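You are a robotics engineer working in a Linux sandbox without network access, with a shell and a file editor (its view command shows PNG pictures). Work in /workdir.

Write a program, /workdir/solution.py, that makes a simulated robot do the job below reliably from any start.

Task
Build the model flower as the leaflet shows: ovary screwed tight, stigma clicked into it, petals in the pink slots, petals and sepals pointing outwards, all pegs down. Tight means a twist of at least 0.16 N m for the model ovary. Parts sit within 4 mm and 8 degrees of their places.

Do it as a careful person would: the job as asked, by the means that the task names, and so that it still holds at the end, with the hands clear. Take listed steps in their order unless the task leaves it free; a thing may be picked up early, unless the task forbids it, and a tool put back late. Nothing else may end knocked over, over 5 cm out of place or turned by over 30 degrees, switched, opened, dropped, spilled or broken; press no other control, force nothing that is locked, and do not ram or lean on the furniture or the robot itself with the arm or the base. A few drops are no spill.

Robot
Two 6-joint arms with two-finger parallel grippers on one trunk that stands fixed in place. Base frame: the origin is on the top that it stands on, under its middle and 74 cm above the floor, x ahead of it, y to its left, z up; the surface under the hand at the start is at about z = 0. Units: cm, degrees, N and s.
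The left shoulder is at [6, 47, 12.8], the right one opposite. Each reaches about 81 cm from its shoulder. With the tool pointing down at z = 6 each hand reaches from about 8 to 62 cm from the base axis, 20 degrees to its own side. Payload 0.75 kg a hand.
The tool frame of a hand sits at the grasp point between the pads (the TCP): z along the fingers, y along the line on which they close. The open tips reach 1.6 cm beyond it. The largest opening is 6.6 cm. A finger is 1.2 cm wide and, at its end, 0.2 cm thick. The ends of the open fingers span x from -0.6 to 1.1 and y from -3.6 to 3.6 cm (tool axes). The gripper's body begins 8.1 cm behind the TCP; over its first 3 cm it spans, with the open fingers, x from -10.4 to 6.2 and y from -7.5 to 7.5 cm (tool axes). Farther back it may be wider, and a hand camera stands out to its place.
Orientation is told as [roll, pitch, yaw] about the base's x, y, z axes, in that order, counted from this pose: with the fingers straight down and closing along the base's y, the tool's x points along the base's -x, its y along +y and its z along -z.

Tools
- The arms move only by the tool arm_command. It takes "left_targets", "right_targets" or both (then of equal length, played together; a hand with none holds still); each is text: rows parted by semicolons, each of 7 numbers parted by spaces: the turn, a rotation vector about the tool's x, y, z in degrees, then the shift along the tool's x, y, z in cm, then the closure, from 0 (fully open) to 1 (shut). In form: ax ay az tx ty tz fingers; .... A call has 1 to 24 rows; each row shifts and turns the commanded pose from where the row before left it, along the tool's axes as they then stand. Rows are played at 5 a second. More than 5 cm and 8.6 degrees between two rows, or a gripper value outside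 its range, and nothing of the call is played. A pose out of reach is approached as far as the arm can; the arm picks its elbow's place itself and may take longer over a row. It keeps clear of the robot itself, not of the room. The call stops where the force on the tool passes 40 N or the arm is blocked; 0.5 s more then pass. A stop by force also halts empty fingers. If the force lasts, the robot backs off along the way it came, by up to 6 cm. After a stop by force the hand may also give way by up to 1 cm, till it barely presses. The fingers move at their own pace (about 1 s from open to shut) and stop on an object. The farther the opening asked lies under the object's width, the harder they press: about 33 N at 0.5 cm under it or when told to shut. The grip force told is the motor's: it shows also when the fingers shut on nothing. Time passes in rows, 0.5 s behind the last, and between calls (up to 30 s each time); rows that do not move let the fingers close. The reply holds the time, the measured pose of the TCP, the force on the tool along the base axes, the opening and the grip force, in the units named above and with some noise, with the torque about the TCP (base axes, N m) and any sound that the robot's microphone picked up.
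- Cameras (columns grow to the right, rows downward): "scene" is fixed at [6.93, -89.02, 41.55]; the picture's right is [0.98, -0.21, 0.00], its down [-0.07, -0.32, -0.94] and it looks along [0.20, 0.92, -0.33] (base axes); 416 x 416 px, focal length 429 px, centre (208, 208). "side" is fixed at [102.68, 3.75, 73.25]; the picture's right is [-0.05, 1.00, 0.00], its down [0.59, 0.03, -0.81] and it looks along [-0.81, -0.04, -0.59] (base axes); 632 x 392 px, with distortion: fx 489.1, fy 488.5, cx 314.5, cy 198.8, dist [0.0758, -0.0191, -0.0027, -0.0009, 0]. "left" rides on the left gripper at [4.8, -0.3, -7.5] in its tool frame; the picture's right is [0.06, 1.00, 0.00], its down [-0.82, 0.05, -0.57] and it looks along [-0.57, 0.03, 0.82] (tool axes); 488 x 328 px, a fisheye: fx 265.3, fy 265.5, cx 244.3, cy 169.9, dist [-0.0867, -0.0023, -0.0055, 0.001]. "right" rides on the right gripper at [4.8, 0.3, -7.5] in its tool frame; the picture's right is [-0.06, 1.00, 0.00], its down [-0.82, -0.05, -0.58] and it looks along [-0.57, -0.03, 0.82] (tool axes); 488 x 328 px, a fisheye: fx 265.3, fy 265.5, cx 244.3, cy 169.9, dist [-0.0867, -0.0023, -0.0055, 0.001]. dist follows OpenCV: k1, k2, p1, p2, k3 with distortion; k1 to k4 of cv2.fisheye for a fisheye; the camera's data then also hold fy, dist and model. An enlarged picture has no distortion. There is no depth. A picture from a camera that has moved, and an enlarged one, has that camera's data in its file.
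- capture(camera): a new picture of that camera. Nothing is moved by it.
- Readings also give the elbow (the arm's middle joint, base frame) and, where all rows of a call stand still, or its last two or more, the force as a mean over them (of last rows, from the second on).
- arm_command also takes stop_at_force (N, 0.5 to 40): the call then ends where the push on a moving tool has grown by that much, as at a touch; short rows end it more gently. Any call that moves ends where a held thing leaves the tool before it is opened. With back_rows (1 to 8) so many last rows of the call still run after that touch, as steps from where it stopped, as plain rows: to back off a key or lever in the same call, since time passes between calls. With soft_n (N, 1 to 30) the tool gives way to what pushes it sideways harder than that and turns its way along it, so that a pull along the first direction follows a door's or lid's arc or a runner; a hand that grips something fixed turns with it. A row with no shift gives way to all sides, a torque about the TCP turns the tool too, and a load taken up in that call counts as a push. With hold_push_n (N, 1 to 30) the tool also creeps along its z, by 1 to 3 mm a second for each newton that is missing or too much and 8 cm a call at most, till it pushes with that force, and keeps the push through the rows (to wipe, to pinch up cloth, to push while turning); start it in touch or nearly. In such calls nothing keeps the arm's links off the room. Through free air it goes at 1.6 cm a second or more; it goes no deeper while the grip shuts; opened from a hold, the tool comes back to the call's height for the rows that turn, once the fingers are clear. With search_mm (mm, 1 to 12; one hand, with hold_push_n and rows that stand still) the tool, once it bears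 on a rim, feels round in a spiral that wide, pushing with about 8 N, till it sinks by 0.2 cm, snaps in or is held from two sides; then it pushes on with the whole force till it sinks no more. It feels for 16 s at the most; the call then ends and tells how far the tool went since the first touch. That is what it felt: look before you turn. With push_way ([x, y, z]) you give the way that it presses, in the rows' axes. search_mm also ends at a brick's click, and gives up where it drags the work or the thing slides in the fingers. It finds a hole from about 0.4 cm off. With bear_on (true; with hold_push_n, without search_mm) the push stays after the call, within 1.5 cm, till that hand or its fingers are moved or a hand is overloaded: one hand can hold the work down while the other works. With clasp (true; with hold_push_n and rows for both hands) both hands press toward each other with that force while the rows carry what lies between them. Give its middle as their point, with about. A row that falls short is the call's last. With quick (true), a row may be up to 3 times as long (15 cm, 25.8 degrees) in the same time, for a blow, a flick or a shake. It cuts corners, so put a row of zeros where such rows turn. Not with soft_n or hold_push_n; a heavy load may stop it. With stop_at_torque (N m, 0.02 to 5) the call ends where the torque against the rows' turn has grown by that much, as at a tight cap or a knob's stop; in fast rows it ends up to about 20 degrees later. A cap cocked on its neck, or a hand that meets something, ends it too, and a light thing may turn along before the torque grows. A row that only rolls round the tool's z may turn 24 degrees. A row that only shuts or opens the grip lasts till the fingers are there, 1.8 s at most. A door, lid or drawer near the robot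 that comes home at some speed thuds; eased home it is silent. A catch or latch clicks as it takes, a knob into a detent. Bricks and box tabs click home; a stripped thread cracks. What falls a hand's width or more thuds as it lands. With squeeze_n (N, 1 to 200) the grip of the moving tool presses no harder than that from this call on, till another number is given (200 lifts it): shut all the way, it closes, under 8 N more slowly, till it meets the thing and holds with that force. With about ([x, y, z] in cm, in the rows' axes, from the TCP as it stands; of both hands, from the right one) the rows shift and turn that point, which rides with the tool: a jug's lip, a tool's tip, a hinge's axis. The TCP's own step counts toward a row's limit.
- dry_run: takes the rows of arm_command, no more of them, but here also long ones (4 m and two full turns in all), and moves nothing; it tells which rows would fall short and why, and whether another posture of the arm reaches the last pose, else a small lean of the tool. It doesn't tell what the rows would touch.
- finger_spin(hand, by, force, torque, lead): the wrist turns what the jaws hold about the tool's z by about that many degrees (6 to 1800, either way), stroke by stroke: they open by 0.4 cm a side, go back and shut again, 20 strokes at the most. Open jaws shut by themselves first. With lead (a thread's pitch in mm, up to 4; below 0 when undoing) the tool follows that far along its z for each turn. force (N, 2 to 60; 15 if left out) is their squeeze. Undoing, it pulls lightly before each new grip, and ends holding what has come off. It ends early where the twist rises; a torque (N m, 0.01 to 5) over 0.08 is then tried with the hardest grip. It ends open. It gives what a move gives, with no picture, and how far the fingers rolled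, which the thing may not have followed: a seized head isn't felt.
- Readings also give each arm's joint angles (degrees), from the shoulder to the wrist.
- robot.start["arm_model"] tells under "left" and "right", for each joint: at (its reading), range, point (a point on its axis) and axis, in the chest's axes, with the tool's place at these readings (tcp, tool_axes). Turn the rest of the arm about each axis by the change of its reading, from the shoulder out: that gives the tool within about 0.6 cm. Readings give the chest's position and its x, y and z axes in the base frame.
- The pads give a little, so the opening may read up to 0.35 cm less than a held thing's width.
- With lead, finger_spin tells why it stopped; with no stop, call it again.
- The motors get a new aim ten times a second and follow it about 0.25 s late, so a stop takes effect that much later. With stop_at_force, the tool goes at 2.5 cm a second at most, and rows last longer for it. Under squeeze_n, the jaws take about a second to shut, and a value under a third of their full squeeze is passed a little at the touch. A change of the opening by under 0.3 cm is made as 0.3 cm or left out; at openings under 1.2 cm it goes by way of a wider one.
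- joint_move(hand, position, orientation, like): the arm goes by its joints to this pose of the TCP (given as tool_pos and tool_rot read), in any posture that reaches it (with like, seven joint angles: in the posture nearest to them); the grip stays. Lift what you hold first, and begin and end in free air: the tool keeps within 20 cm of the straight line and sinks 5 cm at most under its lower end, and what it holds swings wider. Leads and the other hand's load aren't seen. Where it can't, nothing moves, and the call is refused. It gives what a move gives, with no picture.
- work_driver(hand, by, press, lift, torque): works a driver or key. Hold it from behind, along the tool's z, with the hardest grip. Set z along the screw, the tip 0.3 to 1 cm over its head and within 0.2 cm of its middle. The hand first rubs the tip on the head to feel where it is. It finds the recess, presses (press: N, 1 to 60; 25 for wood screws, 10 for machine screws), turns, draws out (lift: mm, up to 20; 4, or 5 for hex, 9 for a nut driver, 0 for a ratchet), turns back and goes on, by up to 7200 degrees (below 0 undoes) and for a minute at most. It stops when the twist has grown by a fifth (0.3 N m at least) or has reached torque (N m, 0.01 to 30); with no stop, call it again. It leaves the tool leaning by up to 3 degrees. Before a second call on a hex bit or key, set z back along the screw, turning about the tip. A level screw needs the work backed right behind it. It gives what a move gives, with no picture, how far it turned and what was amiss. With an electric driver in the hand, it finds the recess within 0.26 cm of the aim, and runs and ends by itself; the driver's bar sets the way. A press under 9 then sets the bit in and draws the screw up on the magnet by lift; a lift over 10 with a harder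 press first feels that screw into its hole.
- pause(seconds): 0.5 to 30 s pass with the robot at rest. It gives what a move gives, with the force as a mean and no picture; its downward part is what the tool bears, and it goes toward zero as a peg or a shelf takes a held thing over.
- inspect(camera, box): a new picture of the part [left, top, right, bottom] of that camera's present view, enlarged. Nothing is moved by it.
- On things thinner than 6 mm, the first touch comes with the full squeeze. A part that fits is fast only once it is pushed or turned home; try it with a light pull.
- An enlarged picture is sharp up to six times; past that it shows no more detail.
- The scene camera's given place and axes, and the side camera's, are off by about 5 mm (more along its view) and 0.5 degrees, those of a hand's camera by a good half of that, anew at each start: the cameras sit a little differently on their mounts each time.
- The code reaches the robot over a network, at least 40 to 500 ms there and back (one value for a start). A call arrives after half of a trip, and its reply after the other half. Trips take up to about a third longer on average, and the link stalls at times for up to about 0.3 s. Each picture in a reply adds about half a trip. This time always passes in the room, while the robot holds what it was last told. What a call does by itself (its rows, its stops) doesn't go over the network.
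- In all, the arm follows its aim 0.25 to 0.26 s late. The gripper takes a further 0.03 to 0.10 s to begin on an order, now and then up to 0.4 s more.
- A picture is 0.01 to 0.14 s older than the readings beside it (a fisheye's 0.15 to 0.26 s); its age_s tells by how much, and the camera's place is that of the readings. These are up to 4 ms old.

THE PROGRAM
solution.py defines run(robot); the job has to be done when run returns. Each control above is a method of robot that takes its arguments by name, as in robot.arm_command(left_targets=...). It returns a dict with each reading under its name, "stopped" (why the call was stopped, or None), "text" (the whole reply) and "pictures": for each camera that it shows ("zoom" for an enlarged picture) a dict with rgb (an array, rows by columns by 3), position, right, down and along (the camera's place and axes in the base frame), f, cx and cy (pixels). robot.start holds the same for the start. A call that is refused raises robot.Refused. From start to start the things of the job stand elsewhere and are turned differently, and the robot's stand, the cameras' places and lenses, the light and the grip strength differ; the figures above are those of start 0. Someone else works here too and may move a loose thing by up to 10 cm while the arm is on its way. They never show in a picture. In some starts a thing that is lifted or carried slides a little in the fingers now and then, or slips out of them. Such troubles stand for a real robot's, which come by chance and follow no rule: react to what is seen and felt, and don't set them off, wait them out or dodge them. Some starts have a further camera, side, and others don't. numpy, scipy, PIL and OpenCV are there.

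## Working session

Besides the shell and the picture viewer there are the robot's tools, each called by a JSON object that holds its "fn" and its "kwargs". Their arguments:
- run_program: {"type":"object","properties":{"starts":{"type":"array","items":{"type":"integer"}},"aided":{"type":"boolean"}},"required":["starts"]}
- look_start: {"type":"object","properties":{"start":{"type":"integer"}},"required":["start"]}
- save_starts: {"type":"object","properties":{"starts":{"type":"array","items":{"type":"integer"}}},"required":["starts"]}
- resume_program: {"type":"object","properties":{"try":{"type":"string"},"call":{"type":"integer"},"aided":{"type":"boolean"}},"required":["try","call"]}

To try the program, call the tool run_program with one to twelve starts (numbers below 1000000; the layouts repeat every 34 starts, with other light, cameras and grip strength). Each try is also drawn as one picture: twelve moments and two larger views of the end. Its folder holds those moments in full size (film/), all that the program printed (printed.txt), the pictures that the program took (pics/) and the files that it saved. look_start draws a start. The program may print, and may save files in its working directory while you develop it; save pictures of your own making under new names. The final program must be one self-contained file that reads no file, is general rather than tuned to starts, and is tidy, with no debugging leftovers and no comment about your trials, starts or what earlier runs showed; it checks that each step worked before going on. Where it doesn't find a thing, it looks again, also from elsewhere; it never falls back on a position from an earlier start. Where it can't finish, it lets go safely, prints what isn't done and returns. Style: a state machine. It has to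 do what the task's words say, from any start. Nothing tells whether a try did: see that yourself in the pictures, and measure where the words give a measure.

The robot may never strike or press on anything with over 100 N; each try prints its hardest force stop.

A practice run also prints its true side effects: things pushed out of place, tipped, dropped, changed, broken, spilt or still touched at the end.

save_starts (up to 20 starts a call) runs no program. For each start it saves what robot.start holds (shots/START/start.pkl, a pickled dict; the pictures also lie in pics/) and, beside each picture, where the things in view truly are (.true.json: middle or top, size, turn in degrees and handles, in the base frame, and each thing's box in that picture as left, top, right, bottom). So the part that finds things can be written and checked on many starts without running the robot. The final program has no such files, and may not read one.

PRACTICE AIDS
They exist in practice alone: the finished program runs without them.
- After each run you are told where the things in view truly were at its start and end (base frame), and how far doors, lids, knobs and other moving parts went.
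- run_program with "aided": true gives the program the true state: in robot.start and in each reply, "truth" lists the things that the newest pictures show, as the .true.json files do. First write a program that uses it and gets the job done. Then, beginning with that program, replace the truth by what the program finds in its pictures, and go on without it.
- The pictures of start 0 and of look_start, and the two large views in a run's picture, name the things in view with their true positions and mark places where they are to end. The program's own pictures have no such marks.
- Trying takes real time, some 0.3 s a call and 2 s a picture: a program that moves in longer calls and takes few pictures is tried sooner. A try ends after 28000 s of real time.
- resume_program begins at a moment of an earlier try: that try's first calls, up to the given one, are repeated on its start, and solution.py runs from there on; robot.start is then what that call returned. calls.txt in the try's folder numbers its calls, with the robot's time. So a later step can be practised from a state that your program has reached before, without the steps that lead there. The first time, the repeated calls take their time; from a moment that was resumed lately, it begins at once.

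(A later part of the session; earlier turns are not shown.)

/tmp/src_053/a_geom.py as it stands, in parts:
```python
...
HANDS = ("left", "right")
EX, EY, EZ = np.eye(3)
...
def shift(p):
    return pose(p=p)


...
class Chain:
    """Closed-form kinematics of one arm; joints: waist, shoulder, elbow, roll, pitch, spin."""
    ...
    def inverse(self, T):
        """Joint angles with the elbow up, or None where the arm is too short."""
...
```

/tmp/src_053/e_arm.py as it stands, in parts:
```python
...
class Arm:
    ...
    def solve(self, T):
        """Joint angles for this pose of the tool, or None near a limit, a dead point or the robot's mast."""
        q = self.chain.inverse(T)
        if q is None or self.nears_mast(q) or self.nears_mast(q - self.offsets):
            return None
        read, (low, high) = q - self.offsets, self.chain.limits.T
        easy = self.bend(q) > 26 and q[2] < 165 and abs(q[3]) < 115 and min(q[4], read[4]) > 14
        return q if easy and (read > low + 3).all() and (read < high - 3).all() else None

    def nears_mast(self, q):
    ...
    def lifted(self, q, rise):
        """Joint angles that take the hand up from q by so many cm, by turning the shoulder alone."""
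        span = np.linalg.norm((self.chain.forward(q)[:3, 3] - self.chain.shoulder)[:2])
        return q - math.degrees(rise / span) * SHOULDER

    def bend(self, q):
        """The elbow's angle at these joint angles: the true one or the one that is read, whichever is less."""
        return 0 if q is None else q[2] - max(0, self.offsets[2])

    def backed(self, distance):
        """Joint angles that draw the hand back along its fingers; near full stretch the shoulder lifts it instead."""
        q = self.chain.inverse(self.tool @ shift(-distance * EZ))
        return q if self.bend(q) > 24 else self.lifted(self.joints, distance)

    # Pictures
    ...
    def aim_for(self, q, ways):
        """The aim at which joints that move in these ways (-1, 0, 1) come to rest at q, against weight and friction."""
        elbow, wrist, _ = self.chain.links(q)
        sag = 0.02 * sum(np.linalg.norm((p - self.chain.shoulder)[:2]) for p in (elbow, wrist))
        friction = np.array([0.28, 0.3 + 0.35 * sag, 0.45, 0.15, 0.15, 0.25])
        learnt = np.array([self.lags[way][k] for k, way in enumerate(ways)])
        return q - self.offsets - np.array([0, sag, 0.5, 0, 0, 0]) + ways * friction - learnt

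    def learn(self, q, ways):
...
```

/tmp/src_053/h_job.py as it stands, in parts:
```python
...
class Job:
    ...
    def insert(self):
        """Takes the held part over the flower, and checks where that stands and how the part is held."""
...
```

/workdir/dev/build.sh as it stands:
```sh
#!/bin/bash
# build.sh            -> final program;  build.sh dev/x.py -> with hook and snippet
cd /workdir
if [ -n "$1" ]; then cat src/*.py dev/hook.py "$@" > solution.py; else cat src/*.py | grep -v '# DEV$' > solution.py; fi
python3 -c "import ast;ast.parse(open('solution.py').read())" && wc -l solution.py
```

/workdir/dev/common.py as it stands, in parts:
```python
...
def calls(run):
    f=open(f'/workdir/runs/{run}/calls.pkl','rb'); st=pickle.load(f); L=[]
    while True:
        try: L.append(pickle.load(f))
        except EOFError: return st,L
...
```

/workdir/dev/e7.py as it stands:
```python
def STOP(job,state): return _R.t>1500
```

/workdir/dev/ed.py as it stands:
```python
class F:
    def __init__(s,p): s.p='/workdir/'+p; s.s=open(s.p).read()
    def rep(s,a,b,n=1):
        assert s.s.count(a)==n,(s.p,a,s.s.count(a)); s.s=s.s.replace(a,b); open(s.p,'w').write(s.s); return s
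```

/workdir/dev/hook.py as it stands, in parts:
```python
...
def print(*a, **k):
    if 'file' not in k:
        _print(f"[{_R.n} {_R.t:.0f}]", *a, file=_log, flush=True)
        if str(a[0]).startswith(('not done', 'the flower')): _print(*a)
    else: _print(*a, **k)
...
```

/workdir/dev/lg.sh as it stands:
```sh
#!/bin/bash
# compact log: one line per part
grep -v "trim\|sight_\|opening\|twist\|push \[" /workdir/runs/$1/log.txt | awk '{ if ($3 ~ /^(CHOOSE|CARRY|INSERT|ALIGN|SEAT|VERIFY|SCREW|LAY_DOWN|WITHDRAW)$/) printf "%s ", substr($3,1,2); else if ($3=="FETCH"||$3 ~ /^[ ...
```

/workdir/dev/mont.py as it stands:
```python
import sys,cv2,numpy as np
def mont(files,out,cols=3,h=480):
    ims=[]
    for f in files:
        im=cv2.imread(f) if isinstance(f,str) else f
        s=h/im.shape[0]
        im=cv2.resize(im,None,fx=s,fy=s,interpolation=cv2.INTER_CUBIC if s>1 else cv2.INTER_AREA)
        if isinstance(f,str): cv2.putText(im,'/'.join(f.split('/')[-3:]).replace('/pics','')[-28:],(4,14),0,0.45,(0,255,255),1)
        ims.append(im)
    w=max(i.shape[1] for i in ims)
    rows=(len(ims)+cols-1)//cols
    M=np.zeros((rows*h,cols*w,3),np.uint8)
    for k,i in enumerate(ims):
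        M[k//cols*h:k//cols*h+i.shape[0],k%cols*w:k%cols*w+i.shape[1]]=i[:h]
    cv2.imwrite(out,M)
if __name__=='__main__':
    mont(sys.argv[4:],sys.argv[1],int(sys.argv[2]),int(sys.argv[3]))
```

```bash
cd /workdir && python3 - <<'E'
import sys; sys.path.insert(0,'/workdir/dev')
from common import *
st,L=calls('053_start4249')
for k,(n,kw,o) in enumerate(L[298:311],299):
    if isinstance(o,str): print(k,n,o); continue
    if 'left_tool_pos' in o: print(k,n,o['left_tool_pos'],o['left_tool_rot'],o['left_joint angles'],o['left_gripper_width'],o['left_wrist_force'],[l for l in o['text'].splitlines() if 'reach' in l])
E
awk -F'[][ ]' '$2>=295 && $2<=312' runs/053_start4249/log.txt | cut -c1-160
```

```text
299 arm_command [32.44, 11.08, 16.03] [-8.9, -30.9, 117.6] [58.5, 41.7, 0.0, 45.0, -13.0, 122.9, 169.4] 1.01 [-4.2, 7.4, -1.6] []
301 arm_command [32.42, 11.04, 15.74] [-8.8, -30.9, 117.4] [58.5, 41.7, 0.0, 45.5, -12.9, 122.4, 169.4] 1.01 [-0.1, 0.0, 1.3] []
302 arm_command [32.52, 10.91, 13.72] [-8.6, -34.0, 117.5] [58.5, 45.0, 0.0, 44.4, -13.0, 123.3, 169.4] 1.01 [-2.9, 5.2, 5.1] []
303 arm_command [32.52, 10.9, 13.72] [-8.6, -34.2, 117.6] [58.5, 45.3, 0.0, 44.0, -13.0, 123.6, 169.3] 1.01 [-2.6, 4.7, 7.4] []
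304 arm_command [32.52, 10.9, 13.71] [-8.6, -34.2, 117.6] [58.5, 45.3, 0.0, 43.9, -13.0, 123.7, 169.3] 1.01 [1.4, -1.5, -0.8] []
305 arm_command [32.52, 10.9, 13.72] [-8.6, -34.2, 117.6] [58.5, 45.3, 0.0, 43.9, -13.0, 123.7, 169.3] 2.11 [0.7, -1.1, -1.0] []
306 arm_command [32.61, 10.63, 14.28] [-8.6, -34.1, 117.8] [58.5, 46.3, 0.0, 41.0, -13.1, 125.5, 169.1] 2.11 [-4.3, 6.5, -1.6] ['left hand out of reach, approached as far as the arm can: row 2 (row 2: joint 5 at its end (1 is at the shoulder); short by 0.8 cm and 0.0 degrees)']
307 arm_command [32.63, 10.57, 14.34] [-8.6, -34.1, 117.8] [58.5, 46.6, 0.0, 40.4, -13.1, 125.9, 169.1] 3.31 [-4.5, 6.9, -2.2] []
308 arm_command [32.65, 10.54, 14.21] [-8.5, -34.2, 117.8] [58.5, 46.8, 0.0, 40.3, -13.1, 125.9, 169.1] 3.31 [-3.4, 5.5, -1.5] ['left hand out of reach, approached as far as the arm can: row 1 (row 1: joint 5 at its end (1 is at the shoulder); short by 0.3 cm and 1.0 degrees)']
309 arm_command [33.68, 11.72, 17.54] [-8.8, -30.1, 119.9] [56.6, 42.2, 0.0, 40.9, -13.1, 125.7, 169.1] 3.31 [0.7, -0.2, -1.5] []
310 joint_move [33.7, 11.74, 17.49] [-8.8, -30.0, 119.8] [56.6, 42.1, 0.0, 41.1, -13.0, 125.4, 169.1] 3.31 [4.0, -5.8, 1.2] []
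311 arm_command [30.61, 12.61, 30.99] [6.6, -5.5, -55.1] [57.6, 12.1, 0.0, 58.7, -7.1, 104.0, 0.8] 3.31 [3.4, -4.8, 3.0] []
[295 556]     sight_held True pic 72 q 1.00 t 1.00 seen 0.48 n1 [ 0.    0.03 -0.11  0.   -0.36  0.44]
[295 556] INSERT
[297 560]     sight_held True pic 73 q 0.83 t 0.83 seen 0.43 n1 [-0.03  0.01  0.02 -0.06  0.12  0.09]
[297 560]     sight_stand True pic 73 q 0.99 t 0.98 seen 0.34 n1 [-0.11  0.   -0.01  0.18 -0.06 -0.06]
[297 560] ALIGN
[300 564]     sight_held True pic 74 q 0.92 t 0.92 seen 0.45 n1 [ 0.   -0.    0.   -0.04 -0.16  0.01]
[300 564]     sight_stand True pic 74 q 0.98 t 0.97 seen 0.16 n1 [ 0.    0.07 -0.01  0.04 -0.19 -0.06]
[301 566]     trim 1 True [-0.01  0.02 -0.5   0.4   0.09 -0.14] -> [ 0.02  0.07 -0.21  0.46  0.01 -0.06]
[301 566] SEAT
[304 571] petal seated 0.11
[306 574] interrupted: Stopped('out of reach')
[306 574] 
[306 574] RECOVER
[310 579] INSPECT
```

```bash
cd /workdir && cat > /tmp/edit.py <<'E'
import sys; sys.path.insert(0,'/workdir/dev')
from ed import F
f=F('src/e_arm.py')
f.rep('''        read, (low, high) = q - self.offsets, self.chain.limits.T
        easy = self.bend(q) > 26 and q[2] < 165 and abs(q[3]) < 115 and min(q[4], read[4]) > 14
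        return q if easy and (read > low + 3).all() and (read < high - 3).all() else None
''','''        easy = self.bend(q) > 26 and q[2] < 165 and abs(q[3]) < 115 and q[4] - max(0, self.offsets[4]) > 14
        return q if easy and self.leeway(q) > 3 else None

    def leeway(self, q):
        """How far these joint angles are from the nearest end of a joint's range."""
        read, (low, high) = q - self.offsets, self.chain.limits.T
        return np.minimum(read - low, high - read).min()
''')
f.rep('''        """Joint angles that draw the hand back along its fingers; near full stretch the shoulder lifts it instead."""
        q = self.chain.inverse(self.tool @ shift(-distance * EZ))
        return q if self.bend(q) > 24 else self.lifted(self.joints, distance)
''','''        """Joint angles that draw the hand back along its fingers; near a limit the shoulder lifts it instead."""
        q = self.chain.inverse(self.tool @ shift(-distance * EZ))
        return q if self.bend(q) > 24 and self.leeway(q) > 1.5 else self.lifted(self.joints, distance)
''')
f.rep('''        return q - self.offsets - np.array([0, sag, 0.5, 0, 0, 0]) + ways * friction - learnt
''','''        aim = q - self.offsets - np.array([0, sag, 0.5, 0, 0, 0]) + ways * friction - learnt
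        return np.clip(aim, self.chain.limits[:, 0] + 1, self.chain.limits[:, 1] - 1)
''')
E
python3 /tmp/edit.py && python3 - <<'E'
import sys; sys.path.insert(0,'/workdir/dev')
from common import *
import glob
# how near do the readings come to the limits in normal runs?
for r in sorted(glob.glob('/workdir/runs/053*')):
    st,L=calls(os.path.basename(r)); out=[]
    for h in HANDS:
        lim=Chain(h,st).limits
        Q=np.array([np.delete(o[h+'_joint angles'],2) for n,kw,o in L if isinstance(o,dict) and h+'_joint angles' in o])
        out.append(np.minimum(Q-lim[:,0],lim[:,1]-Q).min(0).round(0))
    print(r[-4:],*out)
print(lim.T)
E
```

```text
4249 [ 92.  19.  26. 120.   0.   5.] [ 72.  18.  28. 109.   4.  15.]
4281 [ 94.  15.  30. 125.  15.   6.] [ 54.  28.  26. 124.  13.  18.]
4312 [ 90.  25.  26. 115.   9.   6.] [ 80.  23.  26. 125.  10.  21.]
4344 [ 65.  28.  30. 125.   7.   7.] [ 85.  25.  23. 133.   8.  21.]
4377 [ 92.  16.  29. 123.  12.   8.] [ 84.  25.  30. 128.   8.  10.]
4410 [ 67.  15.  29. 122.   7.   6.] [ 61.  24.  24. 143.  13.  20.]
4426 [64. 27. 26. 88. 16.  6.] [ 70.  18.  23. 112.   3.   9.]
4457 [ 63.  19.  30. 128.   4.   6.] [ 92.  21.  28. 128.   5.  17.]
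4490 [88. 17. 33. 98.  8.  6.] [ 89.  25.  25. 124.  13.  14.]
4523 [ 89.  24.  31. 146.  13.  16.] [ 96.  20.  24. 114.  12.   8.]
4565 [ 93.  21.  28. 120.  15.  24.] [ 57.  27.  25. 121.  12.   6.]
4609 [ 72.  20.  26. 124.  15.   7.] [ 44.  26.  30. 132.  12.  13.]
[[-175. -104.    2. -175. -105. -175.]
 [ 175.   70.  178.  175.  126.  175.]]
```

```bash
cd /workdir; dev/build.sh dev/e7.py; rm -rf /tmp/src_054; cp -r src /tmp/src_054
```

```text
2350 solution.py
```

{"fn": "run_program", "kwargs": {"starts": [4624,4662,4697,4733,4768,4804,4840,4875,4910,4945,4980,5015]}}

```text
start 4624: the program ran to its end; ended at 896 s after 592 calls; force stops 0; side effects: none; picture: runs/054_start4624/film.png
truly, at the start (base frame, cm): flower model stand middle [39.6, -4.7, 6.3], turned -78.0 degrees; model petal middle [23.1, 39.8, 1.4], turned 166.0 degrees; model sepal middle [26.1, -21.5, 2.0], turned -90.0 degrees; model stamen middle [41.5, -21.5, 4.8], turned -90.0 degrees; model petal middle [26.9, 26.7, 2.8], turned -85.0 degrees; model sepal middle [26.1, -26.5, 2.0], turned -90.0 degrees; model stamen middle [41.5, -26.5, 4.8], turned -90.0 degrees; model petal middle [27.6, 18.1, 2.8], turned -85.0 degrees; model sepal middle [23.1, -31.8, 1.9], turned -87.0 degrees; model stamen middle [41.5, -31.5, 4.8], turned -90.0 degrees; model petal middle [35.6, 39.2, 1.4], turned 146.0 degrees; model sepal middle [26.1, -36.5, 2.0], turned -90.0 degrees; model stamen middle [41.5, -36.5, 4.8], turned -90.0 degrees; model petal middle [37.8, 27.7, 2.8], turned -85.0 degrees; model sepal middle [26.1, -41.5, 2.0], turned -90.0 degrees; model stamen middle [41.5, -41.5, 4.8], turned -90.0 degrees
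truly, at the end (base frame, cm): flower model stand middle [39.6, -4.7, 6.3], turned -78.0 degrees; model petal middle [44.0, -12.5, 12.2], turned -150.0 degrees; model sepal middle [45.2, 1.4, 11.4], turned -42.0 degrees; model stamen middle [39.3, -8.0, 14.2], turned 113.0 degrees; model petal middle [48.4, -2.9, 12.2], turned -78.0 degrees; model sepal middle [47.2, -8.1, 11.4], turned -114.0 degrees; model stamen middle [38.0, -1.8, 14.2], turned -164.0 degrees; model petal middle [31.5, -1.0, 12.2], turned 66.0 degrees; model sepal middle [31.5, -6.3, 11.4], turned 102.0 degrees; model stamen middle [42.7, -6.1, 14.2], turned -100.0 degrees; model petal middle [33.6, -11.3, 12.2], turned 138.0 degrees; model sepal middle [35.5, 2.5, 11.4], turned 30.0 degrees; model stamen middle [36.4, -5.3, 14.2], turned -108.0 degrees; model petal middle [40.6, 4.2, 12.2], turned -6.0 degrees; model sepal middle [38.7, -12.9, 11.4], turned 174.0 degrees; model stamen middle [41.9, -2.3, 14.2], turned 78.0 degrees
the flower is built
t 895.5 calls 592 pics 136

start 4662: the program ran to its end; ended at 933 s after 518 calls; force stops 0; side effects: none; picture: runs/054_start4662/film.png
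truly, at the start (base frame, cm): flower model stand middle [32.1, -1.8, 6.3], turned -165.0 degrees; model petal middle [21.2, 31.9, 1.4], turned -87.0 degrees; model sepal middle [26.0, -19.8, 2.0], turned -89.0 degrees; model stamen middle [41.5, -19.5, 4.8], turned -89.0 degrees; model petal middle [28.1, 23.9, 2.8], turned -81.0 degrees; model sepal middle [26.1, -24.8, 2.0], turned -89.0 degrees; model stamen middle [41.5, -24.5, 4.8], turned -89.0 degrees; model petal middle [29.4, 15.4, 2.8], turned -81.0 degrees; model sepal middle [12.7, -25.8, 0.9], turned -21.0 degrees; model stamen middle [41.6, -29.5, 4.8], turned -89.0 degrees; model petal middle [37.6, 34.0, 2.8], turned -81.0 degrees; model sepal middle [26.3, -34.8, 2.0], turned -89.0 degrees; model stamen middle [41.7, -34.5, 4.8], turned -89.0 degrees; model petal middle [38.9, 25.6, 2.8], turned -81.0 degrees; model sepal middle [22.9, -41.4, 1.9], turned -111.0 degrees; model stamen middle [41.8, -39.5, 4.8], turned -89.0 degrees
truly, at the end (base frame, cm): flower model stand middle [32.1, -1.8, 6.3], turned -166.0 degrees; model petal middle [34.3, -10.4, 12.2], turned -166.0 degrees; model sepal middle [39.1, 2.6, 11.4], turned -58.0 degrees; model stamen middle [30.9, -4.8, 14.2], turned -170.0 degrees; model petal middle [25.2, 3.9, 12.2], turned 50.0 degrees; model sepal middle [23.8, -1.2, 11.4], turned 86.0 degrees; model stamen middle [34.6, -3.9, 14.2], turned 125.0 degrees; model petal middle [41.0, -2.4, 12.2], turned -94.0 degrees; model sepal middle [30.0, 6.2, 11.4], turned 14.0 degrees; model stamen middle [31.3, 1.4, 14.2], turned -105.0 degrees; model petal middle [24.6, -6.6, 12.2], turned 122.0 degrees; model sepal middle [38.5, -7.0, 11.4], turned -130.0 degrees; model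 stamen middle [28.8, -1.6, 14.2], turned -17.0 degrees; model petal middle [35.4, 6.5, 12.2], turned -22.0 degrees; model sepal middle [29.0, -9.5, 11.4], turned 158.0 degrees; model stamen middle [34.9, 0.0, 14.2], turned 92.0 degrees
the flower is built
t 932.6 calls 518 pics 124

start 4697: the program ran to its end; ended at 854 s after 540 calls; force stops 0; side effects: none; picture: runs/054_start4697/film.png
truly, at the start (base frame, cm): flower model stand middle [29.7, 0.1, 6.3], turned 29.0 degrees; model petal middle [24.8, 37.9, 2.8], turned -87.0 degrees; model sepal middle [26.7, -21.4, 2.0], turned -82.0 degrees; model stamen middle [42.0, -19.2, 4.8], turned -82.0 degrees; model petal middle [25.3, 29.3, 2.8], turned -87.0 degrees; model sepal middle [27.4, -26.3, 2.0], turned -82.0 degrees; model stamen middle [42.7, -24.1, 4.8], turned -82.0 degrees; model petal middle [25.8, 20.7, 2.8], turned -87.0 degrees; model sepal middle [28.1, -31.3, 2.0], turned -82.0 degrees; model stamen middle [43.4, -29.1, 4.8], turned -82.0 degrees; model petal middle [35.8, 38.5, 2.8], turned -87.0 degrees; model sepal middle [12.0, -29.2, 0.9], turned -152.0 degrees; model stamen middle [44.1, -34.0, 4.8], turned -82.0 degrees; model petal middle [36.3, 29.9, 2.8], turned -87.0 degrees; model sepal middle [29.5, -41.2, 2.0], turned -82.0 degrees; model stamen middle [44.8, -39.0, 4.8], turned -82.0 degrees
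truly, at the end (base frame, cm): flower model stand middle [29.7, 0.1, 6.3], turned 29.0 degrees; model petal middle [21.0, -1.7, 12.2], turned 101.0 degrees; model sepal middle [37.9, 1.8, 11.4], turned -79.0 degrees; model stamen middle [33.0, 0.8, 14.2], turned 65.0 degrees; model petal middle [25.3, 7.9, 12.2], turned 29.0 degrees; model sepal middle [22.2, 3.6, 11.4], turned 65.0 degrees; model stamen middle [31.4, -2.8, 14.2], turned -156.0 degrees; model petal middle [35.8, 6.7, 12.2], turned -43.0 degrees; model sepal middle [24.1, -6.0, 11.4], turned 137.0 degrees; model stamen middle [30.1, 3.4, 14.2], turned 61.0 degrees; model petal middle [37.8, -3.6, 12.2], turned -115.0 degrees; model sepal middle [30.7, 8.4, 11.4], turned -7.0 degrees; model stamen middle [27.5, -2.3, 14.2], turned 145.0 degrees; model petal middle [28.7, -8.7, 12.2], turned 173.0 degrees; model sepal middle [33.8, -7.1, 11.4], turned -151.0 degrees; model stamen middle [26.7, 1.5, 14.2], turned 59.0 degrees
the flower is built
t 854.0 calls 540 pics 128

start 4733: the program ran to its end; ended at 1104 s after 767 calls; force stops 0; side effects: none; picture: runs/054_start4733/film.png
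truly, at the start (base frame, cm): flower model stand middle [27.5, -2.7, 6.3], turned 64.0 degrees; model petal middle [25.0, 32.5, 2.8], turned -70.0 degrees; model sepal middle [26.1, -21.5, 2.0], turned -90.0 degrees; model stamen middle [41.5, -21.5, 4.8], turned -90.0 degrees; model petal middle [27.9, 24.4, 2.8], turned -70.0 degrees; model sepal middle [26.1, -26.5, 2.0], turned -90.0 degrees; model stamen middle [41.5, -26.5, 4.8], turned -90.0 degrees; model petal middle [30.8, 16.3, 2.8], turned -70.0 degrees; model sepal middle [16.4, -28.5, 0.9], turned 7.0 degrees; model stamen middle [41.5, -31.5, 4.8], turned -90.0 degrees; model petal middle [35.4, 36.2, 2.8], turned -70.0 degrees; model sepal middle [21.1, -37.7, 1.8], turned -45.0 degrees; model stamen middle [41.5, -36.5, 4.8], turned -90.0 degrees; model petal middle [38.3, 28.1, 2.8], turned -70.0 degrees; model sepal middle [33.4, -43.4, 1.9], turned -27.0 degrees; model stamen middle [41.5, -41.5, 4.8], turned -90.0 degrees
truly, at the end (base frame, cm): flower model stand middle [27.5, -2.7, 6.3], turned 64.0 degrees; model petal middle [28.8, 6.1, 12.2], turned -8.0 degrees; model sepal middle [23.6, 4.6, 11.4], turned 28.0 degrees; model stamen middle [24.3, -3.3, 14.2], turned 176.0 degrees; model petal middle [19.5, 1.2, 12.2], turned 64.0 degrees; model sepal middle [35.0, -6.3, 11.4], turned -116.0 degrees; model stamen middle [30.5, -4.1, 14.2], turned 172.0 degrees; model petal middle [36.3, -1.1, 12.2], turned -80.0 degrees; model sepal middle [33.2, 3.3, 11.4], turned -44.0 degrees; model stamen middle [27.1, -6.0, 14.2], turned 98.0 degrees; model petal middle [31.8, -10.5, 12.2], turned -152.0 degrees; model sepal middle [26.5, -10.9, 11.4], turned 172.0 degrees; model stamen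 middle [29.8, -0.3, 14.2], turned 167.0 degrees; model petal middle [21.4, -9.1, 12.2], turned 136.0 degrees; model sepal middle [19.4, -4.2, 11.4], turned 100.0 degrees; model stamen middle [26.0, 0.2, 14.2], turned 179.0 degrees
not done: 1 ovary not fitted, 1 stigma not fitted, ovary not tight, stigma not clicked in
t 1103.7 calls 767 pics 184

start 4768: the program ran to its end; ended at 819 s after 542 calls; force stops 0; side effects: none; picture: runs/054_start4768/film.png
truly, at the start (base frame, cm): flower model stand middle [33.8, -2.3, 6.3], turned -22.0 degrees; model petal middle [23.0, 41.7, 1.4], turned -55.0 degrees; model sepal middle [29.0, -20.9, 2.0], turned -93.0 degrees; model stamen middle [44.4, -21.7, 4.8], turned -93.0 degrees; model petal middle [27.2, 29.3, 2.8], turned -92.0 degrees; model sepal middle [28.7, -25.9, 2.0], turned -93.0 degrees; model stamen middle [44.1, -26.7, 4.8], turned -93.0 degrees; model petal middle [26.8, 20.7, 2.8], turned -92.0 degrees; model sepal middle [11.3, -29.8, 0.9], turned -47.0 degrees; model stamen middle [43.8, -31.7, 4.8], turned -93.0 degrees; model petal middle [38.5, 37.4, 2.8], turned -92.0 degrees; model sepal middle [28.2, -35.9, 2.0], turned -93.0 degrees; model stamen middle [43.6, -36.7, 4.8], turned -93.0 degrees; model petal middle [38.2, 28.8, 2.8], turned -92.0 degrees; model sepal middle [27.9, -40.9, 2.0], turned -93.0 degrees; model stamen middle [43.3, -41.7, 4.8], turned -93.0 degrees
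truly, at the end (base frame, cm): flower model stand middle [33.8, -2.3, 6.3], turned -22.0 degrees; model petal middle [27.0, 3.4, 12.2], turned 50.0 degrees; model sepal middle [40.2, -7.7, 11.4], turned -130.0 degrees; model stamen middle [32.6, -5.4, 14.2], turned 49.0 degrees; model petal middle [37.2, 5.9, 12.2], turned -22.0 degrees; model sepal middle [25.6, -1.7, 11.4], turned 86.0 degrees; model stamen middle [36.3, -4.5, 14.2], turned -150.0 degrees; model petal middle [26.3, -7.1, 12.2], turned 122.0 degrees; model sepal middle [31.8, 5.7, 11.4], turned 14.0 degrees; model stamen middle [36.7, -0.6, 14.2], turned 57.0 degrees; model petal middle [36.0, -11.0, 12.2], turned -166.0 degrees; model sepal middle [40.9, 2.0, 11.4], turned -58.0 degrees; model stamen middle [30.5, -2.1, 14.2], turned 7.0 degrees; model petal middle [42.8, -3.0, 12.2], turned -94.0 degrees; model sepal middle [30.7, -10.0, 11.4], turned 158.0 degrees; model stamen middle [33.0, 0.9, 14.2], turned 116.0 degrees
the flower is built
t 819.4 calls 542 pics 130

start 4804: the program ran to its end; ended at 795 s after 504 calls; force stops 0; side effects: none; picture: runs/054_start4804/film.png
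truly, at the start (base frame, cm): flower model stand middle [27.4, 0.6, 6.3], turned -65.0 degrees; model petal middle [29.9, 36.0, 2.8], turned -95.0 degrees; model sepal middle [29.9, -21.1, 2.0], turned -96.0 degrees; model stamen middle [45.2, -22.7, 4.8], turned -96.0 degrees; model petal middle [29.2, 27.4, 2.8], turned -95.0 degrees; model sepal middle [29.4, -26.1, 2.0], turned -96.0 degrees; model stamen middle [44.7, -27.6, 4.8], turned -96.0 degrees; model petal middle [28.5, 18.9, 2.8], turned -95.0 degrees; model sepal middle [18.6, -32.3, 0.9], turned -165.0 degrees; model stamen middle [44.2, -32.6, 4.8], turned -96.0 degrees; model petal middle [45.3, 38.9, 1.4], turned -172.0 degrees; model sepal middle [28.3, -36.0, 2.0], turned -96.0 degrees; model stamen middle [43.7, -37.6, 4.8], turned -96.0 degrees; model petal middle [40.2, 26.5, 2.8], turned -95.0 degrees; model sepal middle [27.8, -41.0, 2.0], turned -96.0 degrees; model stamen middle [43.2, -42.6, 4.8], turned -96.0 degrees
truly, at the end (base frame, cm): flower model stand middle [27.4, 0.6, 6.3], turned -65.0 degrees; model petal middle [18.6, 2.3, 12.2], turned 79.0 degrees; model sepal middle [19.9, -2.9, 11.4], turned 115.0 degrees; model stamen middle [29.0, 3.5, 14.2], turned -169.0 degrees; model petal middle [33.5, -5.9, 12.2], turned -137.0 degrees; model sepal middle [21.8, 6.7, 11.4], turned 43.0 degrees; model stamen middle [30.7, 0.0, 14.2], turned 73.0 degrees; model petal middle [35.5, 4.4, 12.2], turned -65.0 degrees; model sepal middle [31.4, 7.9, 11.4], turned -29.0 degrees; model stamen middle [25.1, 3.0, 14.2], turned 68.0 degrees; model petal middle [23.1, -7.2, 12.2], turned 151.0 degrees; model sepal middle [35.6, -0.9, 11.4], turned -101.0 degrees; model stamen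 middle [27.8, -2.6, 14.2], turned -74.0 degrees; model petal middle [26.3, 9.5, 12.2], turned 7.0 degrees; model sepal middle [28.5, -7.6, 11.4], turned -173.0 degrees; model stamen middle [24.4, -0.8, 14.2], turned -72.0 degrees
the flower is built
t 794.9 calls 504 pics 124

start 4840: the program ran to its end; ended at 697 s after 513 calls; force stops 0; side effects: none; picture: runs/054_start4840/film.png
truly, at the start (base frame, cm): flower model stand middle [28.0, -0.7, 6.3], turned -24.0 degrees; model petal middle [25.8, 34.4, 2.8], turned -84.0 degrees; model sepal middle [26.8, -21.2, 2.0], turned -92.0 degrees; model stamen middle [42.2, -21.8, 4.8], turned -92.0 degrees; model petal middle [26.7, 25.8, 2.8], turned -84.0 degrees; model sepal middle [26.6, -26.2, 2.0], turned -92.0 degrees; model stamen middle [42.0, -26.8, 4.8], turned -92.0 degrees; model petal middle [27.6, 17.3, 2.8], turned -84.0 degrees; model sepal middle [15.3, -29.8, 0.9], turned -151.0 degrees; model stamen middle [41.8, -31.8, 4.8], turned -92.0 degrees; model petal middle [36.8, 41.9, 0.5], turned 83.0 degrees; model sepal middle [26.3, -36.2, 2.0], turned -92.0 degrees; model stamen middle [41.7, -36.8, 4.8], turned -92.0 degrees; model petal middle [37.6, 27.0, 2.8], turned -84.0 degrees; model sepal middle [26.1, -41.2, 2.0], turned -92.0 degrees; model stamen middle [41.5, -41.8, 4.8], turned -92.0 degrees
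truly, at the end (base frame, cm): flower model stand middle [28.0, -0.7, 6.3], turned -24.0 degrees; model petal middle [20.3, -5.3, 12.2], turned 120.0 degrees; model sepal middle [24.7, -8.3, 11.4], turned 156.0 degrees; model stamen middle [26.7, -3.7, 14.2], turned 170.0 degrees; model petal middle [21.3, 5.2, 12.2], turned 48.0 degrees; model sepal middle [26.3, 7.4, 11.4], turned 12.0 degrees; model stamen middle [30.9, 1.0, 14.2], turned -1.0 degrees; model petal middle [36.9, -1.6, 12.2], turned -96.0 degrees; model sepal middle [35.2, 3.5, 11.4], turned -60.0 degrees; model stamen middle [24.8, -0.4, 14.2], turned -127.0 degrees; model petal middle [29.9, -9.4, 12.2], turned -168.0 degrees; model sepal middle [19.8, 0.1, 11.4], turned 84.0 degrees; model stamen middle [27.3, 2.5, 14.2], turned 42.0 degrees; model petal middle [31.6, 7.5, 12.2], turned -24.0 degrees; model sepal middle [34.3, -6.2, 11.4], turned -132.0 degrees; model stamen middle [30.5, -2.9, 14.2], turned -29.0 degrees
the flower is built
t 696.8 calls 513 pics 125

start 4875: the program ran to its end; ended at 758 s after 526 calls; force stops 0; side effects: none; picture: runs/054_start4875/film.png
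truly, at the start (base frame, cm): flower model stand middle [28.1, 1.9, 6.3], turned -150.0 degrees; model petal middle [22.2, 45.8, 1.4], turned -150.0 degrees; model sepal middle [21.1, -16.5, 2.0], turned -90.0 degrees; model stamen middle [36.5, -16.5, 4.8], turned -90.0 degrees; model petal middle [24.2, 32.7, 2.8], turned -90.0 degrees; model sepal middle [21.1, -21.5, 2.0], turned -90.0 degrees; model stamen middle [36.5, -21.5, 4.8], turned -90.0 degrees; model petal middle [24.2, 24.1, 2.8], turned -90.0 degrees; model sepal middle [4.4, -21.6, 0.9], turned 0.0 degrees; model stamen middle [36.5, -26.5, 4.8], turned -90.0 degrees; model petal middle [35.2, 41.3, 2.8], turned -90.0 degrees; model sepal middle [21.1, -31.5, 2.0], turned -90.0 degrees; model stamen middle [36.5, -31.5, 4.8], turned -90.0 degrees; model petal middle [35.2, 32.7, 2.8], turned -90.0 degrees; model sepal middle [21.1, -36.5, 2.0], turned -90.0 degrees; model stamen middle [36.5, -36.5, 4.8], turned -90.0 degrees
truly, at the end (base frame, cm): flower model stand middle [28.1, 1.9, 6.3], turned -150.0 degrees; model petal middle [22.1, -4.7, 12.2], turned 138.0 degrees; model sepal middle [33.7, 8.1, 11.4], turned -42.0 degrees; model stamen middle [26.4, 4.8, 14.2], turned 30.0 degrees; model petal middle [19.9, 5.6, 12.2], turned 66.0 degrees; model sepal middle [35.7, -1.4, 11.4], turned -114.0 degrees; model stamen middle [31.1, 0.6, 14.2], turned -144.0 degrees; model petal middle [32.6, -5.8, 12.2], turned -150.0 degrees; model sepal middle [24.0, 9.1, 11.4], turned 30.0 degrees; model stamen middle [27.8, -1.4, 14.2], turned 55.0 degrees; model petal middle [36.8, 3.8, 12.2], turned -78.0 degrees; model sepal middle [20.0, 0.2, 11.4], turned 102.0 degrees; model stamen middle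 [24.8, 1.2, 14.2], turned 88.0 degrees; model petal middle [29.0, 10.8, 12.2], turned -6.0 degrees; model sepal middle [27.2, -6.3, 11.4], turned 174.0 degrees; model stamen middle [30.3, 4.4, 14.2], turned 63.0 degrees
the flower is built
t 758.2 calls 526 pics 127

start 4910: the program ran to its end; ended at 746 s after 475 calls; force stops 0; side effects: none; picture: runs/054_start4910/film.png
truly, at the start (base frame, cm): flower model stand middle [34.6, 0.1, 6.3], turned -104.0 degrees; model petal middle [28.1, 45.6, 2.8], turned -90.0 degrees; model sepal middle [26.1, -16.5, 2.0], turned -90.0 degrees; model stamen middle [41.5, -16.5, 4.8], turned -90.0 degrees; model petal middle [28.1, 37.0, 2.8], turned -90.0 degrees; model sepal middle [26.1, -21.5, 2.0], turned -90.0 degrees; model stamen middle [41.5, -21.5, 4.8], turned -90.0 degrees; model petal middle [27.4, 25.0, 1.4], turned 59.0 degrees; model sepal middle [15.2, -23.8, 0.9], turned -1.0 degrees; model stamen middle [41.5, -26.5, 4.8], turned -90.0 degrees; model petal middle [39.1, 45.6, 2.8], turned -90.0 degrees; model sepal middle [12.1, -32.9, 0.9], turned 105.0 degrees; model stamen middle [41.5, -31.5, 4.8], turned -90.0 degrees; model petal middle [43.5, 37.2, 1.4], turned 79.0 degrees; model sepal middle [31.0, -38.6, 2.0], turned -24.0 degrees; model stamen middle [41.5, -36.5, 4.8], turned -90.0 degrees
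truly, at the end (base frame, cm): flower model stand middle [34.6, 0.0, 6.3], turned -104.0 degrees; model petal middle [26.3, -3.3, 12.2], turned 112.0 degrees; model sepal middle [26.6, 2.1, 11.4], turned 76.0 degrees; model stamen middle [32.8, -2.7, 14.2], turned 44.0 degrees; model petal middle [39.4, 7.6, 12.2], turned -32.0 degrees; model sepal middle [30.2, -7.0, 11.4], turned 148.0 degrees; model stamen middle [37.7, 1.3, 14.2], turned -143.0 degrees; model petal middle [43.3, -2.1, 12.2], turned -104.0 degrees; model sepal middle [42.3, 3.2, 11.4], turned -68.0 degrees; model stamen middle [34.4, 3.4, 14.2], turned 96.0 degrees; model petal middle [35.3, -8.9, 12.2], turned -176.0 degrees; model sepal middle [34.0, 8.3, 11.4], turned 4.0 degrees; model stamen middle [36.7, -2.5, 14.2], turned 12.0 degrees; model petal middle [28.8, 6.9, 12.2], turned 40.0 degrees; model sepal middle [39.9, -6.3, 11.4], turned -140.0 degrees; model stamen middle [31.4, 0.8, 14.2], turned 46.0 degrees
the flower is built
t 746.2 calls 475 pics 120

start 4945: the program ran to its end; ended at 898 s after 518 calls; force stops 0; side effects: none; picture: runs/054_start4945/film.png
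truly, at the start (base frame, cm): flower model stand middle [27.6, -3.3, 6.3], turned 85.0 degrees; model petal middle [21.3, 37.9, 1.4], turned -91.0 degrees; model sepal middle [27.5, -21.1, 2.0], turned -93.0 degrees; model stamen middle [42.9, -21.9, 4.8], turned -93.0 degrees; model petal middle [27.4, 29.8, 2.8], turned -88.0 degrees; model sepal middle [27.2, -26.1, 2.0], turned -93.0 degrees; model stamen middle [42.6, -26.9, 4.8], turned -93.0 degrees; model petal middle [27.3, 18.2, 1.4], turned 26.0 degrees; model sepal middle [27.0, -31.1, 2.0], turned -93.0 degrees; model stamen middle [42.4, -31.9, 4.8], turned -93.0 degrees; model petal middle [38.1, 38.7, 2.8], turned -88.0 degrees; model sepal middle [26.7, -36.1, 2.0], turned -93.0 degrees; model stamen middle [42.1, -36.9, 4.8], turned -93.0 degrees; model petal middle [38.4, 30.2, 2.8], turned -88.0 degrees; model sepal middle [26.5, -41.1, 2.0], turned -93.0 degrees; model stamen middle [41.9, -41.9, 4.8], turned -93.0 degrees
truly, at the end (base frame, cm): flower model stand middle [27.5, -3.2, 6.3], turned 84.0 degrees; model petal middle [35.2, 1.3, 12.2], turned -60.0 degrees; model sepal middle [30.8, 4.4, 11.4], turned -24.0 degrees; model stamen middle [24.7, -4.8, 14.2], turned -107.0 degrees; model petal middle [23.9, -11.3, 12.2], turned 156.0 degrees; model sepal middle [29.2, -11.3, 11.4], turned -168.0 degrees; model stamen middle [28.2, -6.4, 14.2], turned -83.0 degrees; model petal middle [25.6, 5.6, 12.2], turned 12.0 degrees; model sepal middle [20.3, -7.3, 11.4], turned 120.0 degrees; model stamen middle [28.9, -0.1, 14.2], turned 2.0 degrees; model petal middle [18.6, -2.3, 12.2], turned 84.0 degrees; model sepal middle [35.8, -4.0, 11.4], turned -96.0 degrees; model stamen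 middle [30.8, -3.5, 14.2], turned -175.0 degrees; model petal middle [34.1, -9.1, 12.2], turned -132.0 degrees; model sepal middle [21.4, 2.4, 11.4], turned 48.0 degrees; model stamen middle [25.1, -1.0, 14.2], turned -31.0 degrees
the flower is built
t 897.6 calls 518 pics 126

start 4980: the program ran to its end; ended at 816 s after 538 calls; force stops 0; side effects: none; picture: runs/054_start4980/film.png
truly, at the start (base frame, cm): flower model stand middle [28.2, 6.7, 6.3], turned 126.0 degrees; model petal middle [23.6, 42.9, 2.8], turned -88.0 degrees; model sepal middle [17.7, -13.8, 1.9], turned -96.0 degrees; model stamen middle [36.5, -16.5, 4.8], turned -90.0 degrees; model petal middle [23.8, 34.3, 2.8], turned -88.0 degrees; model sepal middle [21.1, -21.5, 2.0], turned -90.0 degrees; model stamen middle [36.5, -21.5, 4.8], turned -90.0 degrees; model petal middle [24.1, 25.7, 2.8], turned -88.0 degrees; model sepal middle [10.0, -22.6, 0.9], turned -58.0 degrees; model stamen middle [36.5, -26.5, 4.8], turned -90.0 degrees; model petal middle [34.6, 43.2, 2.8], turned -88.0 degrees; model sepal middle [21.1, -31.5, 2.0], turned -90.0 degrees; model stamen middle [36.5, -31.5, 4.8], turned -90.0 degrees; model petal middle [34.8, 34.6, 2.8], turned -88.0 degrees; model sepal middle [21.1, -36.5, 2.0], turned -90.0 degrees; model stamen middle [36.5, -36.5, 4.8], turned -90.0 degrees
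truly, at the end (base frame, cm): flower model stand middle [28.2, 6.7, 6.3], turned 126.0 degrees; model petal middle [37.1, 6.7, 12.2], turned -90.0 degrees; model sepal middle [34.8, 11.6, 11.4], turned -54.0 degrees; model stamen middle [27.1, 9.8, 14.2], turned -85.0 degrees; model petal middle [21.0, 1.4, 12.2], turned 126.0 degrees; model sepal middle [25.6, -1.2, 11.4], turned 162.0 degrees; model stamen middle [30.8, 8.6, 14.2], turned -127.0 degrees; model petal middle [30.9, 15.2, 12.2], turned -18.0 degrees; model sepal middle [25.6, 14.6, 11.4], turned 18.0 degrees; model stamen middle [24.9, 6.7, 14.2], turned -142.0 degrees; model petal middle [20.9, 11.9, 12.2], turned 54.0 degrees; model sepal middle [34.9, 1.8, 11.4], turned -126.0 degrees; model stamen middle [27.2, 3.6, 14.2], turned -152.0 degrees; model petal middle [31.0, -1.8, 12.2], turned -162.0 degrees; model sepal middle [19.9, 6.6, 11.4], turned 90.0 degrees; model stamen middle [30.8, 4.7, 14.2], turned 84.0 degrees
the flower is built
t 815.8 calls 538 pics 135

start 5015: the program ran to its end; ended at 798 s after 548 calls; force stops 0; side effects: none; picture: runs/054_start5015/film.png
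truly, at the start (base frame, cm): flower model stand middle [32.2, 0.7, 6.3], turned 49.0 degrees; model petal middle [22.8, 40.6, 1.4], turned -132.0 degrees; model sepal middle [26.1, -21.5, 2.0], turned -90.0 degrees; model stamen middle [41.5, -21.5, 4.8], turned -90.0 degrees; model petal middle [28.3, 28.9, 2.8], turned -86.0 degrees; model sepal middle [26.1, -26.5, 2.0], turned -90.0 degrees; model stamen middle [41.5, -26.5, 4.8], turned -90.0 degrees; model petal middle [28.9, 20.3, 2.8], turned -86.0 degrees; model sepal middle [11.7, -29.6, 0.9], turned 160.0 degrees; model stamen middle [41.5, -31.5, 4.8], turned -90.0 degrees; model petal middle [38.6, 38.3, 2.8], turned -86.0 degrees; model sepal middle [26.1, -36.5, 2.0], turned -90.0 degrees; model stamen middle [41.5, -36.5, 4.8], turned -90.0 degrees; model petal middle [39.3, 29.7, 2.8], turned -86.0 degrees; model sepal middle [26.1, -41.5, 2.0], turned -90.0 degrees; model stamen middle [41.5, -41.5, 4.8], turned -90.0 degrees
truly, at the end (base frame, cm): flower model stand middle [32.2, 0.7, 6.3], turned 49.0 degrees; model petal middle [25.5, 6.6, 12.2], turned 49.0 degrees; model sepal middle [39.3, 5.0, 11.4], turned -59.0 degrees; model stamen middle [28.9, 1.0, 14.2], turned 23.0 degrees; model petal middle [35.8, 8.9, 12.2], turned -23.0 degrees; model sepal middle [30.4, 8.8, 11.4], turned 13.0 degrees; model stamen middle [30.9, -2.3, 14.2], turned -113.0 degrees; model petal middle [41.1, 0.0, 12.2], turned -95.0 degrees; model sepal middle [29.0, -6.9, 11.4], turned 157.0 degrees; model stamen middle [34.7, -1.4, 14.2], turned -42.0 degrees; model petal middle [24.6, -3.9, 12.2], turned 121.0 degrees; model sepal middle [38.5, -4.7, 11.4], turned -131.0 degrees; model stamen middle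 [35.1, 2.4, 14.2], turned 32.0 degrees; model petal middle [34.2, -8.0, 12.2], turned -167.0 degrees; model sepal middle [24.0, 1.5, 11.4], turned 85.0 degrees; model stamen middle [31.5, 3.9, 14.2], turned 43.0 degrees
the flower is built
t 798.1 calls 548 pics 130
```

```bash
cd /workdir; dev/lg.sh 054_start4733 400 | sed 's/  */ /g; s/array//g' | cut -c1-330 | head -24; awk -F'[][ ]' '$2>=52 && $2<=100' runs/054_start4733/log.txt | cut -c1-150
```

```text
[0 0] CALIBRATE { cpu 8.51} { cal [27.39 -2.84 11.2 0. 0. 47.16] [-1.48 -0.45 0.07 2.61 2.28 -5.72] [ 1.47 0.06 0.04 -3.58 -0.35 0.78]} 
[31 46] SURVEY { cpu 22.95} { missing {} boards 2 leaflet True} CH 
[52 80] FETCH ovary [41.2 18.3 3.9] [ 1. 0. -0.] left 0/50 4.41 CH 
[55 100] FETCH ovary [41.3 18.2 3.6] [ 1. -0. -0.1] left 0/90 6.87 RELAY CA LA CH 
[68 119] FETCH ovary [19.5 11.7 1.8] [ 1. -0. 0.] right 0/50 1.86 CH 
[71 125] FETCH ovary [19.5 11.6 1.8] [ 1. -0. -0.1] left 0/90 6.87 RELAY CA LA CH 
[85 145] FETCH ovary [19.6 11.8 1.8] [1. 0. 0.] right 0/50 1.86 CH 
[88 150] FETCH ovary [19.7 11.4 1.8] [ 1. 0. -0.1] left 0/90 6.87 RELAY CA LA CH 
[102 171] FETCH ovary [19.6 11.9 1.8] [ 1. -0. -0.] right 0/50 1.87 CH 
[105 176] FETCH ovary [19.6 11.7 1.8] [ 1. 0. -0.1] left 0/90 6.87 RELAY CA LA CH 
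[119 196] SURVEY { missing {} boards 2 leaflet True} CH 
[130 209] FETCH ovary [19.4 11.8 2. ] [ 1. 0. -0.] left 0/90 6.87 RELAY CA LA CH 
[143 230] FETCH ovary [19.6 11.7 1.8] [ 1. -0. -0.] right 0/50 1.87 CH 
[146 236] FETCH ovary [19.7 11.5 1.8] [ 1. 0. -0.1] left 0/90 6.87 RELAY CA LA CH 
[160 256] FETCH ovary [19.5 11.8 1.8] [1. 0. 0.] right 0/50 1.86 CH 
[163 261] FETCH ovary [19.5 11.6 1.8] [ 1. 0. -0.1] left 0/90 6.87 RELAY CA LA CH 
[177 282] FETCH ovary [19.6 11.9 1.8] [ 1. 0. -0.] right 0/50 1.87 CH 
[180 288] FETCH ovary [19.8 11.6 1.7] [ 1. 0. -0.1] left 0/90 6.87 RELAY CA LA CH 
[194 308] FETCH ovary [19.5 11.8 1.8] [ 1. -0. -0.] right 0/50 1.87 CH 
[197 314] SURVEY { cpu 4.03} { missing {} boards 2 leaflet True} CH 
[207 326] FETCH ovary [19.6 11.2 1.9] [1. 0. 0.1] right 0/50 1.96 CH 
[209 333] FETCH ovary [19.8 11.3 1.8] [ 1. 0. -0.1] left 0/90 6.87 RELAY CA LA CH 
[223 352] FETCH ovary [19.6 11.8 1.8] [ 1. -0. 0.] right 0/50 1.86 CH 
[52 80]   cpu 22.95
[52 80]   missing {} boards 2 leaflet True
[52 80] CHOOSE
[52 80] FETCH ovary [41.2 18.3  3.9] [ 1.  0. -0.] left 0/50 4.41 
[55 100]     sight_part pic 25 q 0.88 t 0.88 seen 1.00 n1 [-0.36 -0.01 -0.14 -0.81 -1.36  0.06]
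[55 100]     opening 6.6
[55 100] CHOOSE
[55 100] FETCH ovary [41.3 18.2  3.6] [ 1.  -0.  -0.1] left 0/90 6.87 RELAY
[57 103]     sight_part pic 26 q 0.96 t 0.96 seen 1.00 n1 [0.15 0.01 0.09 0.83 0.2  1.49]
[59 106]     trim 0 True [-0.03 -0.04 -0.08 -0.01  0.2   0.1 ] -> [-0.03 -0.04 -0.08 -0.01  0.2   0.1 ]
[60 108]     trim 0 True [-0.09  0.01 -0.08  0.03  0.19 -0.02] -> [-0.09  0.01 -0.08  0.03  0.19 -0.02]
[62 111]     opening 3.51
[62 111] CARRY
[63 111]     sight_held True pic 27 q 0.91 t 0.91 seen 0.91 n1 [-0.05 -0.02 -0.04 -0.04  0.1   0.76]
[63 111] LAY_DOWN
[66 116]     trim 1 True [-0.1   0.1  -0.48 -0.06  0.09 -0.11] -> [ 0.02  0.05 -0.08  0.58  0.08  0.05]
[68 119] CHOOSE
[68 119] FETCH ovary [19.5 11.7  1.8] [ 1. -0.  0.] right 0/50 1.86 
[71 125]     sight_part pic 28 q 0.92 t 0.92 seen 1.00 n1 [ 0.1  -0.02  0.06  0.68 -3.53  0.86]
[71 125]     opening 6.6
[71 125] CHOOSE
[71 125] FETCH ovary [19.5 11.6  1.8] [ 1.  -0.  -0.1] left 0/90 6.87 RELAY
[74 131]     sight_part pic 29 q 0.93 t 0.93 seen 1.00 n1 [0.05 0.14 0.05 0.07 0.12 0.93]
[76 134]     trim 0 True [ 0.02  0.02  0.07  0.13 -0.02 -0.43] -> [ 0.02  0.02  0.07  0.13 -0.02 -0.43]
[77 135]     trim 0 True [-0.09 -0.03 -0.06 -0.11 -0.13 -0.06] -> [-0.09 -0.03 -0.06 -0.11 -0.13 -0.06]
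[79 138]     opening 3.51
[79 138] CARRY
[80 138]     sight_held True pic 30 q 0.91 t 0.91 seen 0.92 n1 [-0.05  0.01  0.04  0.31 -0.14  0.66]
[80 138] LAY_DOWN
[83 142]     trim 1 True [-0.11 -0.04 -0.38 -0.12  0.18 -0.21] -> [-0.01 -0.06 -0.09 -0.3  -0.22  0.18]
[85 145] CHOOSE
[85 145] FETCH ovary [19.6 11.8  1.8] [1. 0. 0.] right 0/50 1.86 
[88 150]     sight_part pic 31 q 0.98 t 0.98 seen 1.00 n1 [ 0.07 -0.42  0.08  1.41 -3.42 -4.06]
[88 150]     opening 6.6
[88 150] CHOOSE
[88 150] FETCH ovary [19.7 11.4  1.8] [ 1.   0.  -0.1] left 0/90 6.87 RELAY
[91 157]     sight_part pic 32 q 0.96 t 0.96 seen 1.00 n1 [-0.01  0.17  0.06 -0.14  0.45  1.72]
[93 159]     trim 0 True [-0.15 -0.03  0.01  0.1   0.06 -0.28] -> [-0.15 -0.03  0.01  0.1   0.06 -0.28]
[94 161]     trim 0 True [-0.05  0.   -0.05 -0.33 -0.15 -0.22] -> [-0.05  0.   -0.05 -0.33 -0.15 -0.22]
[96 164]     opening 3.46
[96 164] CARRY
[97 164]     sight_held True pic 33 q 0.95 t 0.95 seen 0.91 n1 [-0.06  0.    0.04  0.39 -0.07  0.62]
[97 164] LAY_DOWN
[100 168]     trim 1 True [-0.09 -0.02 -0.41  0.01 -0.06 -0.34] -> [-0.02 -0.1  -0.05 -0.43 -0.12 -0.06]
```

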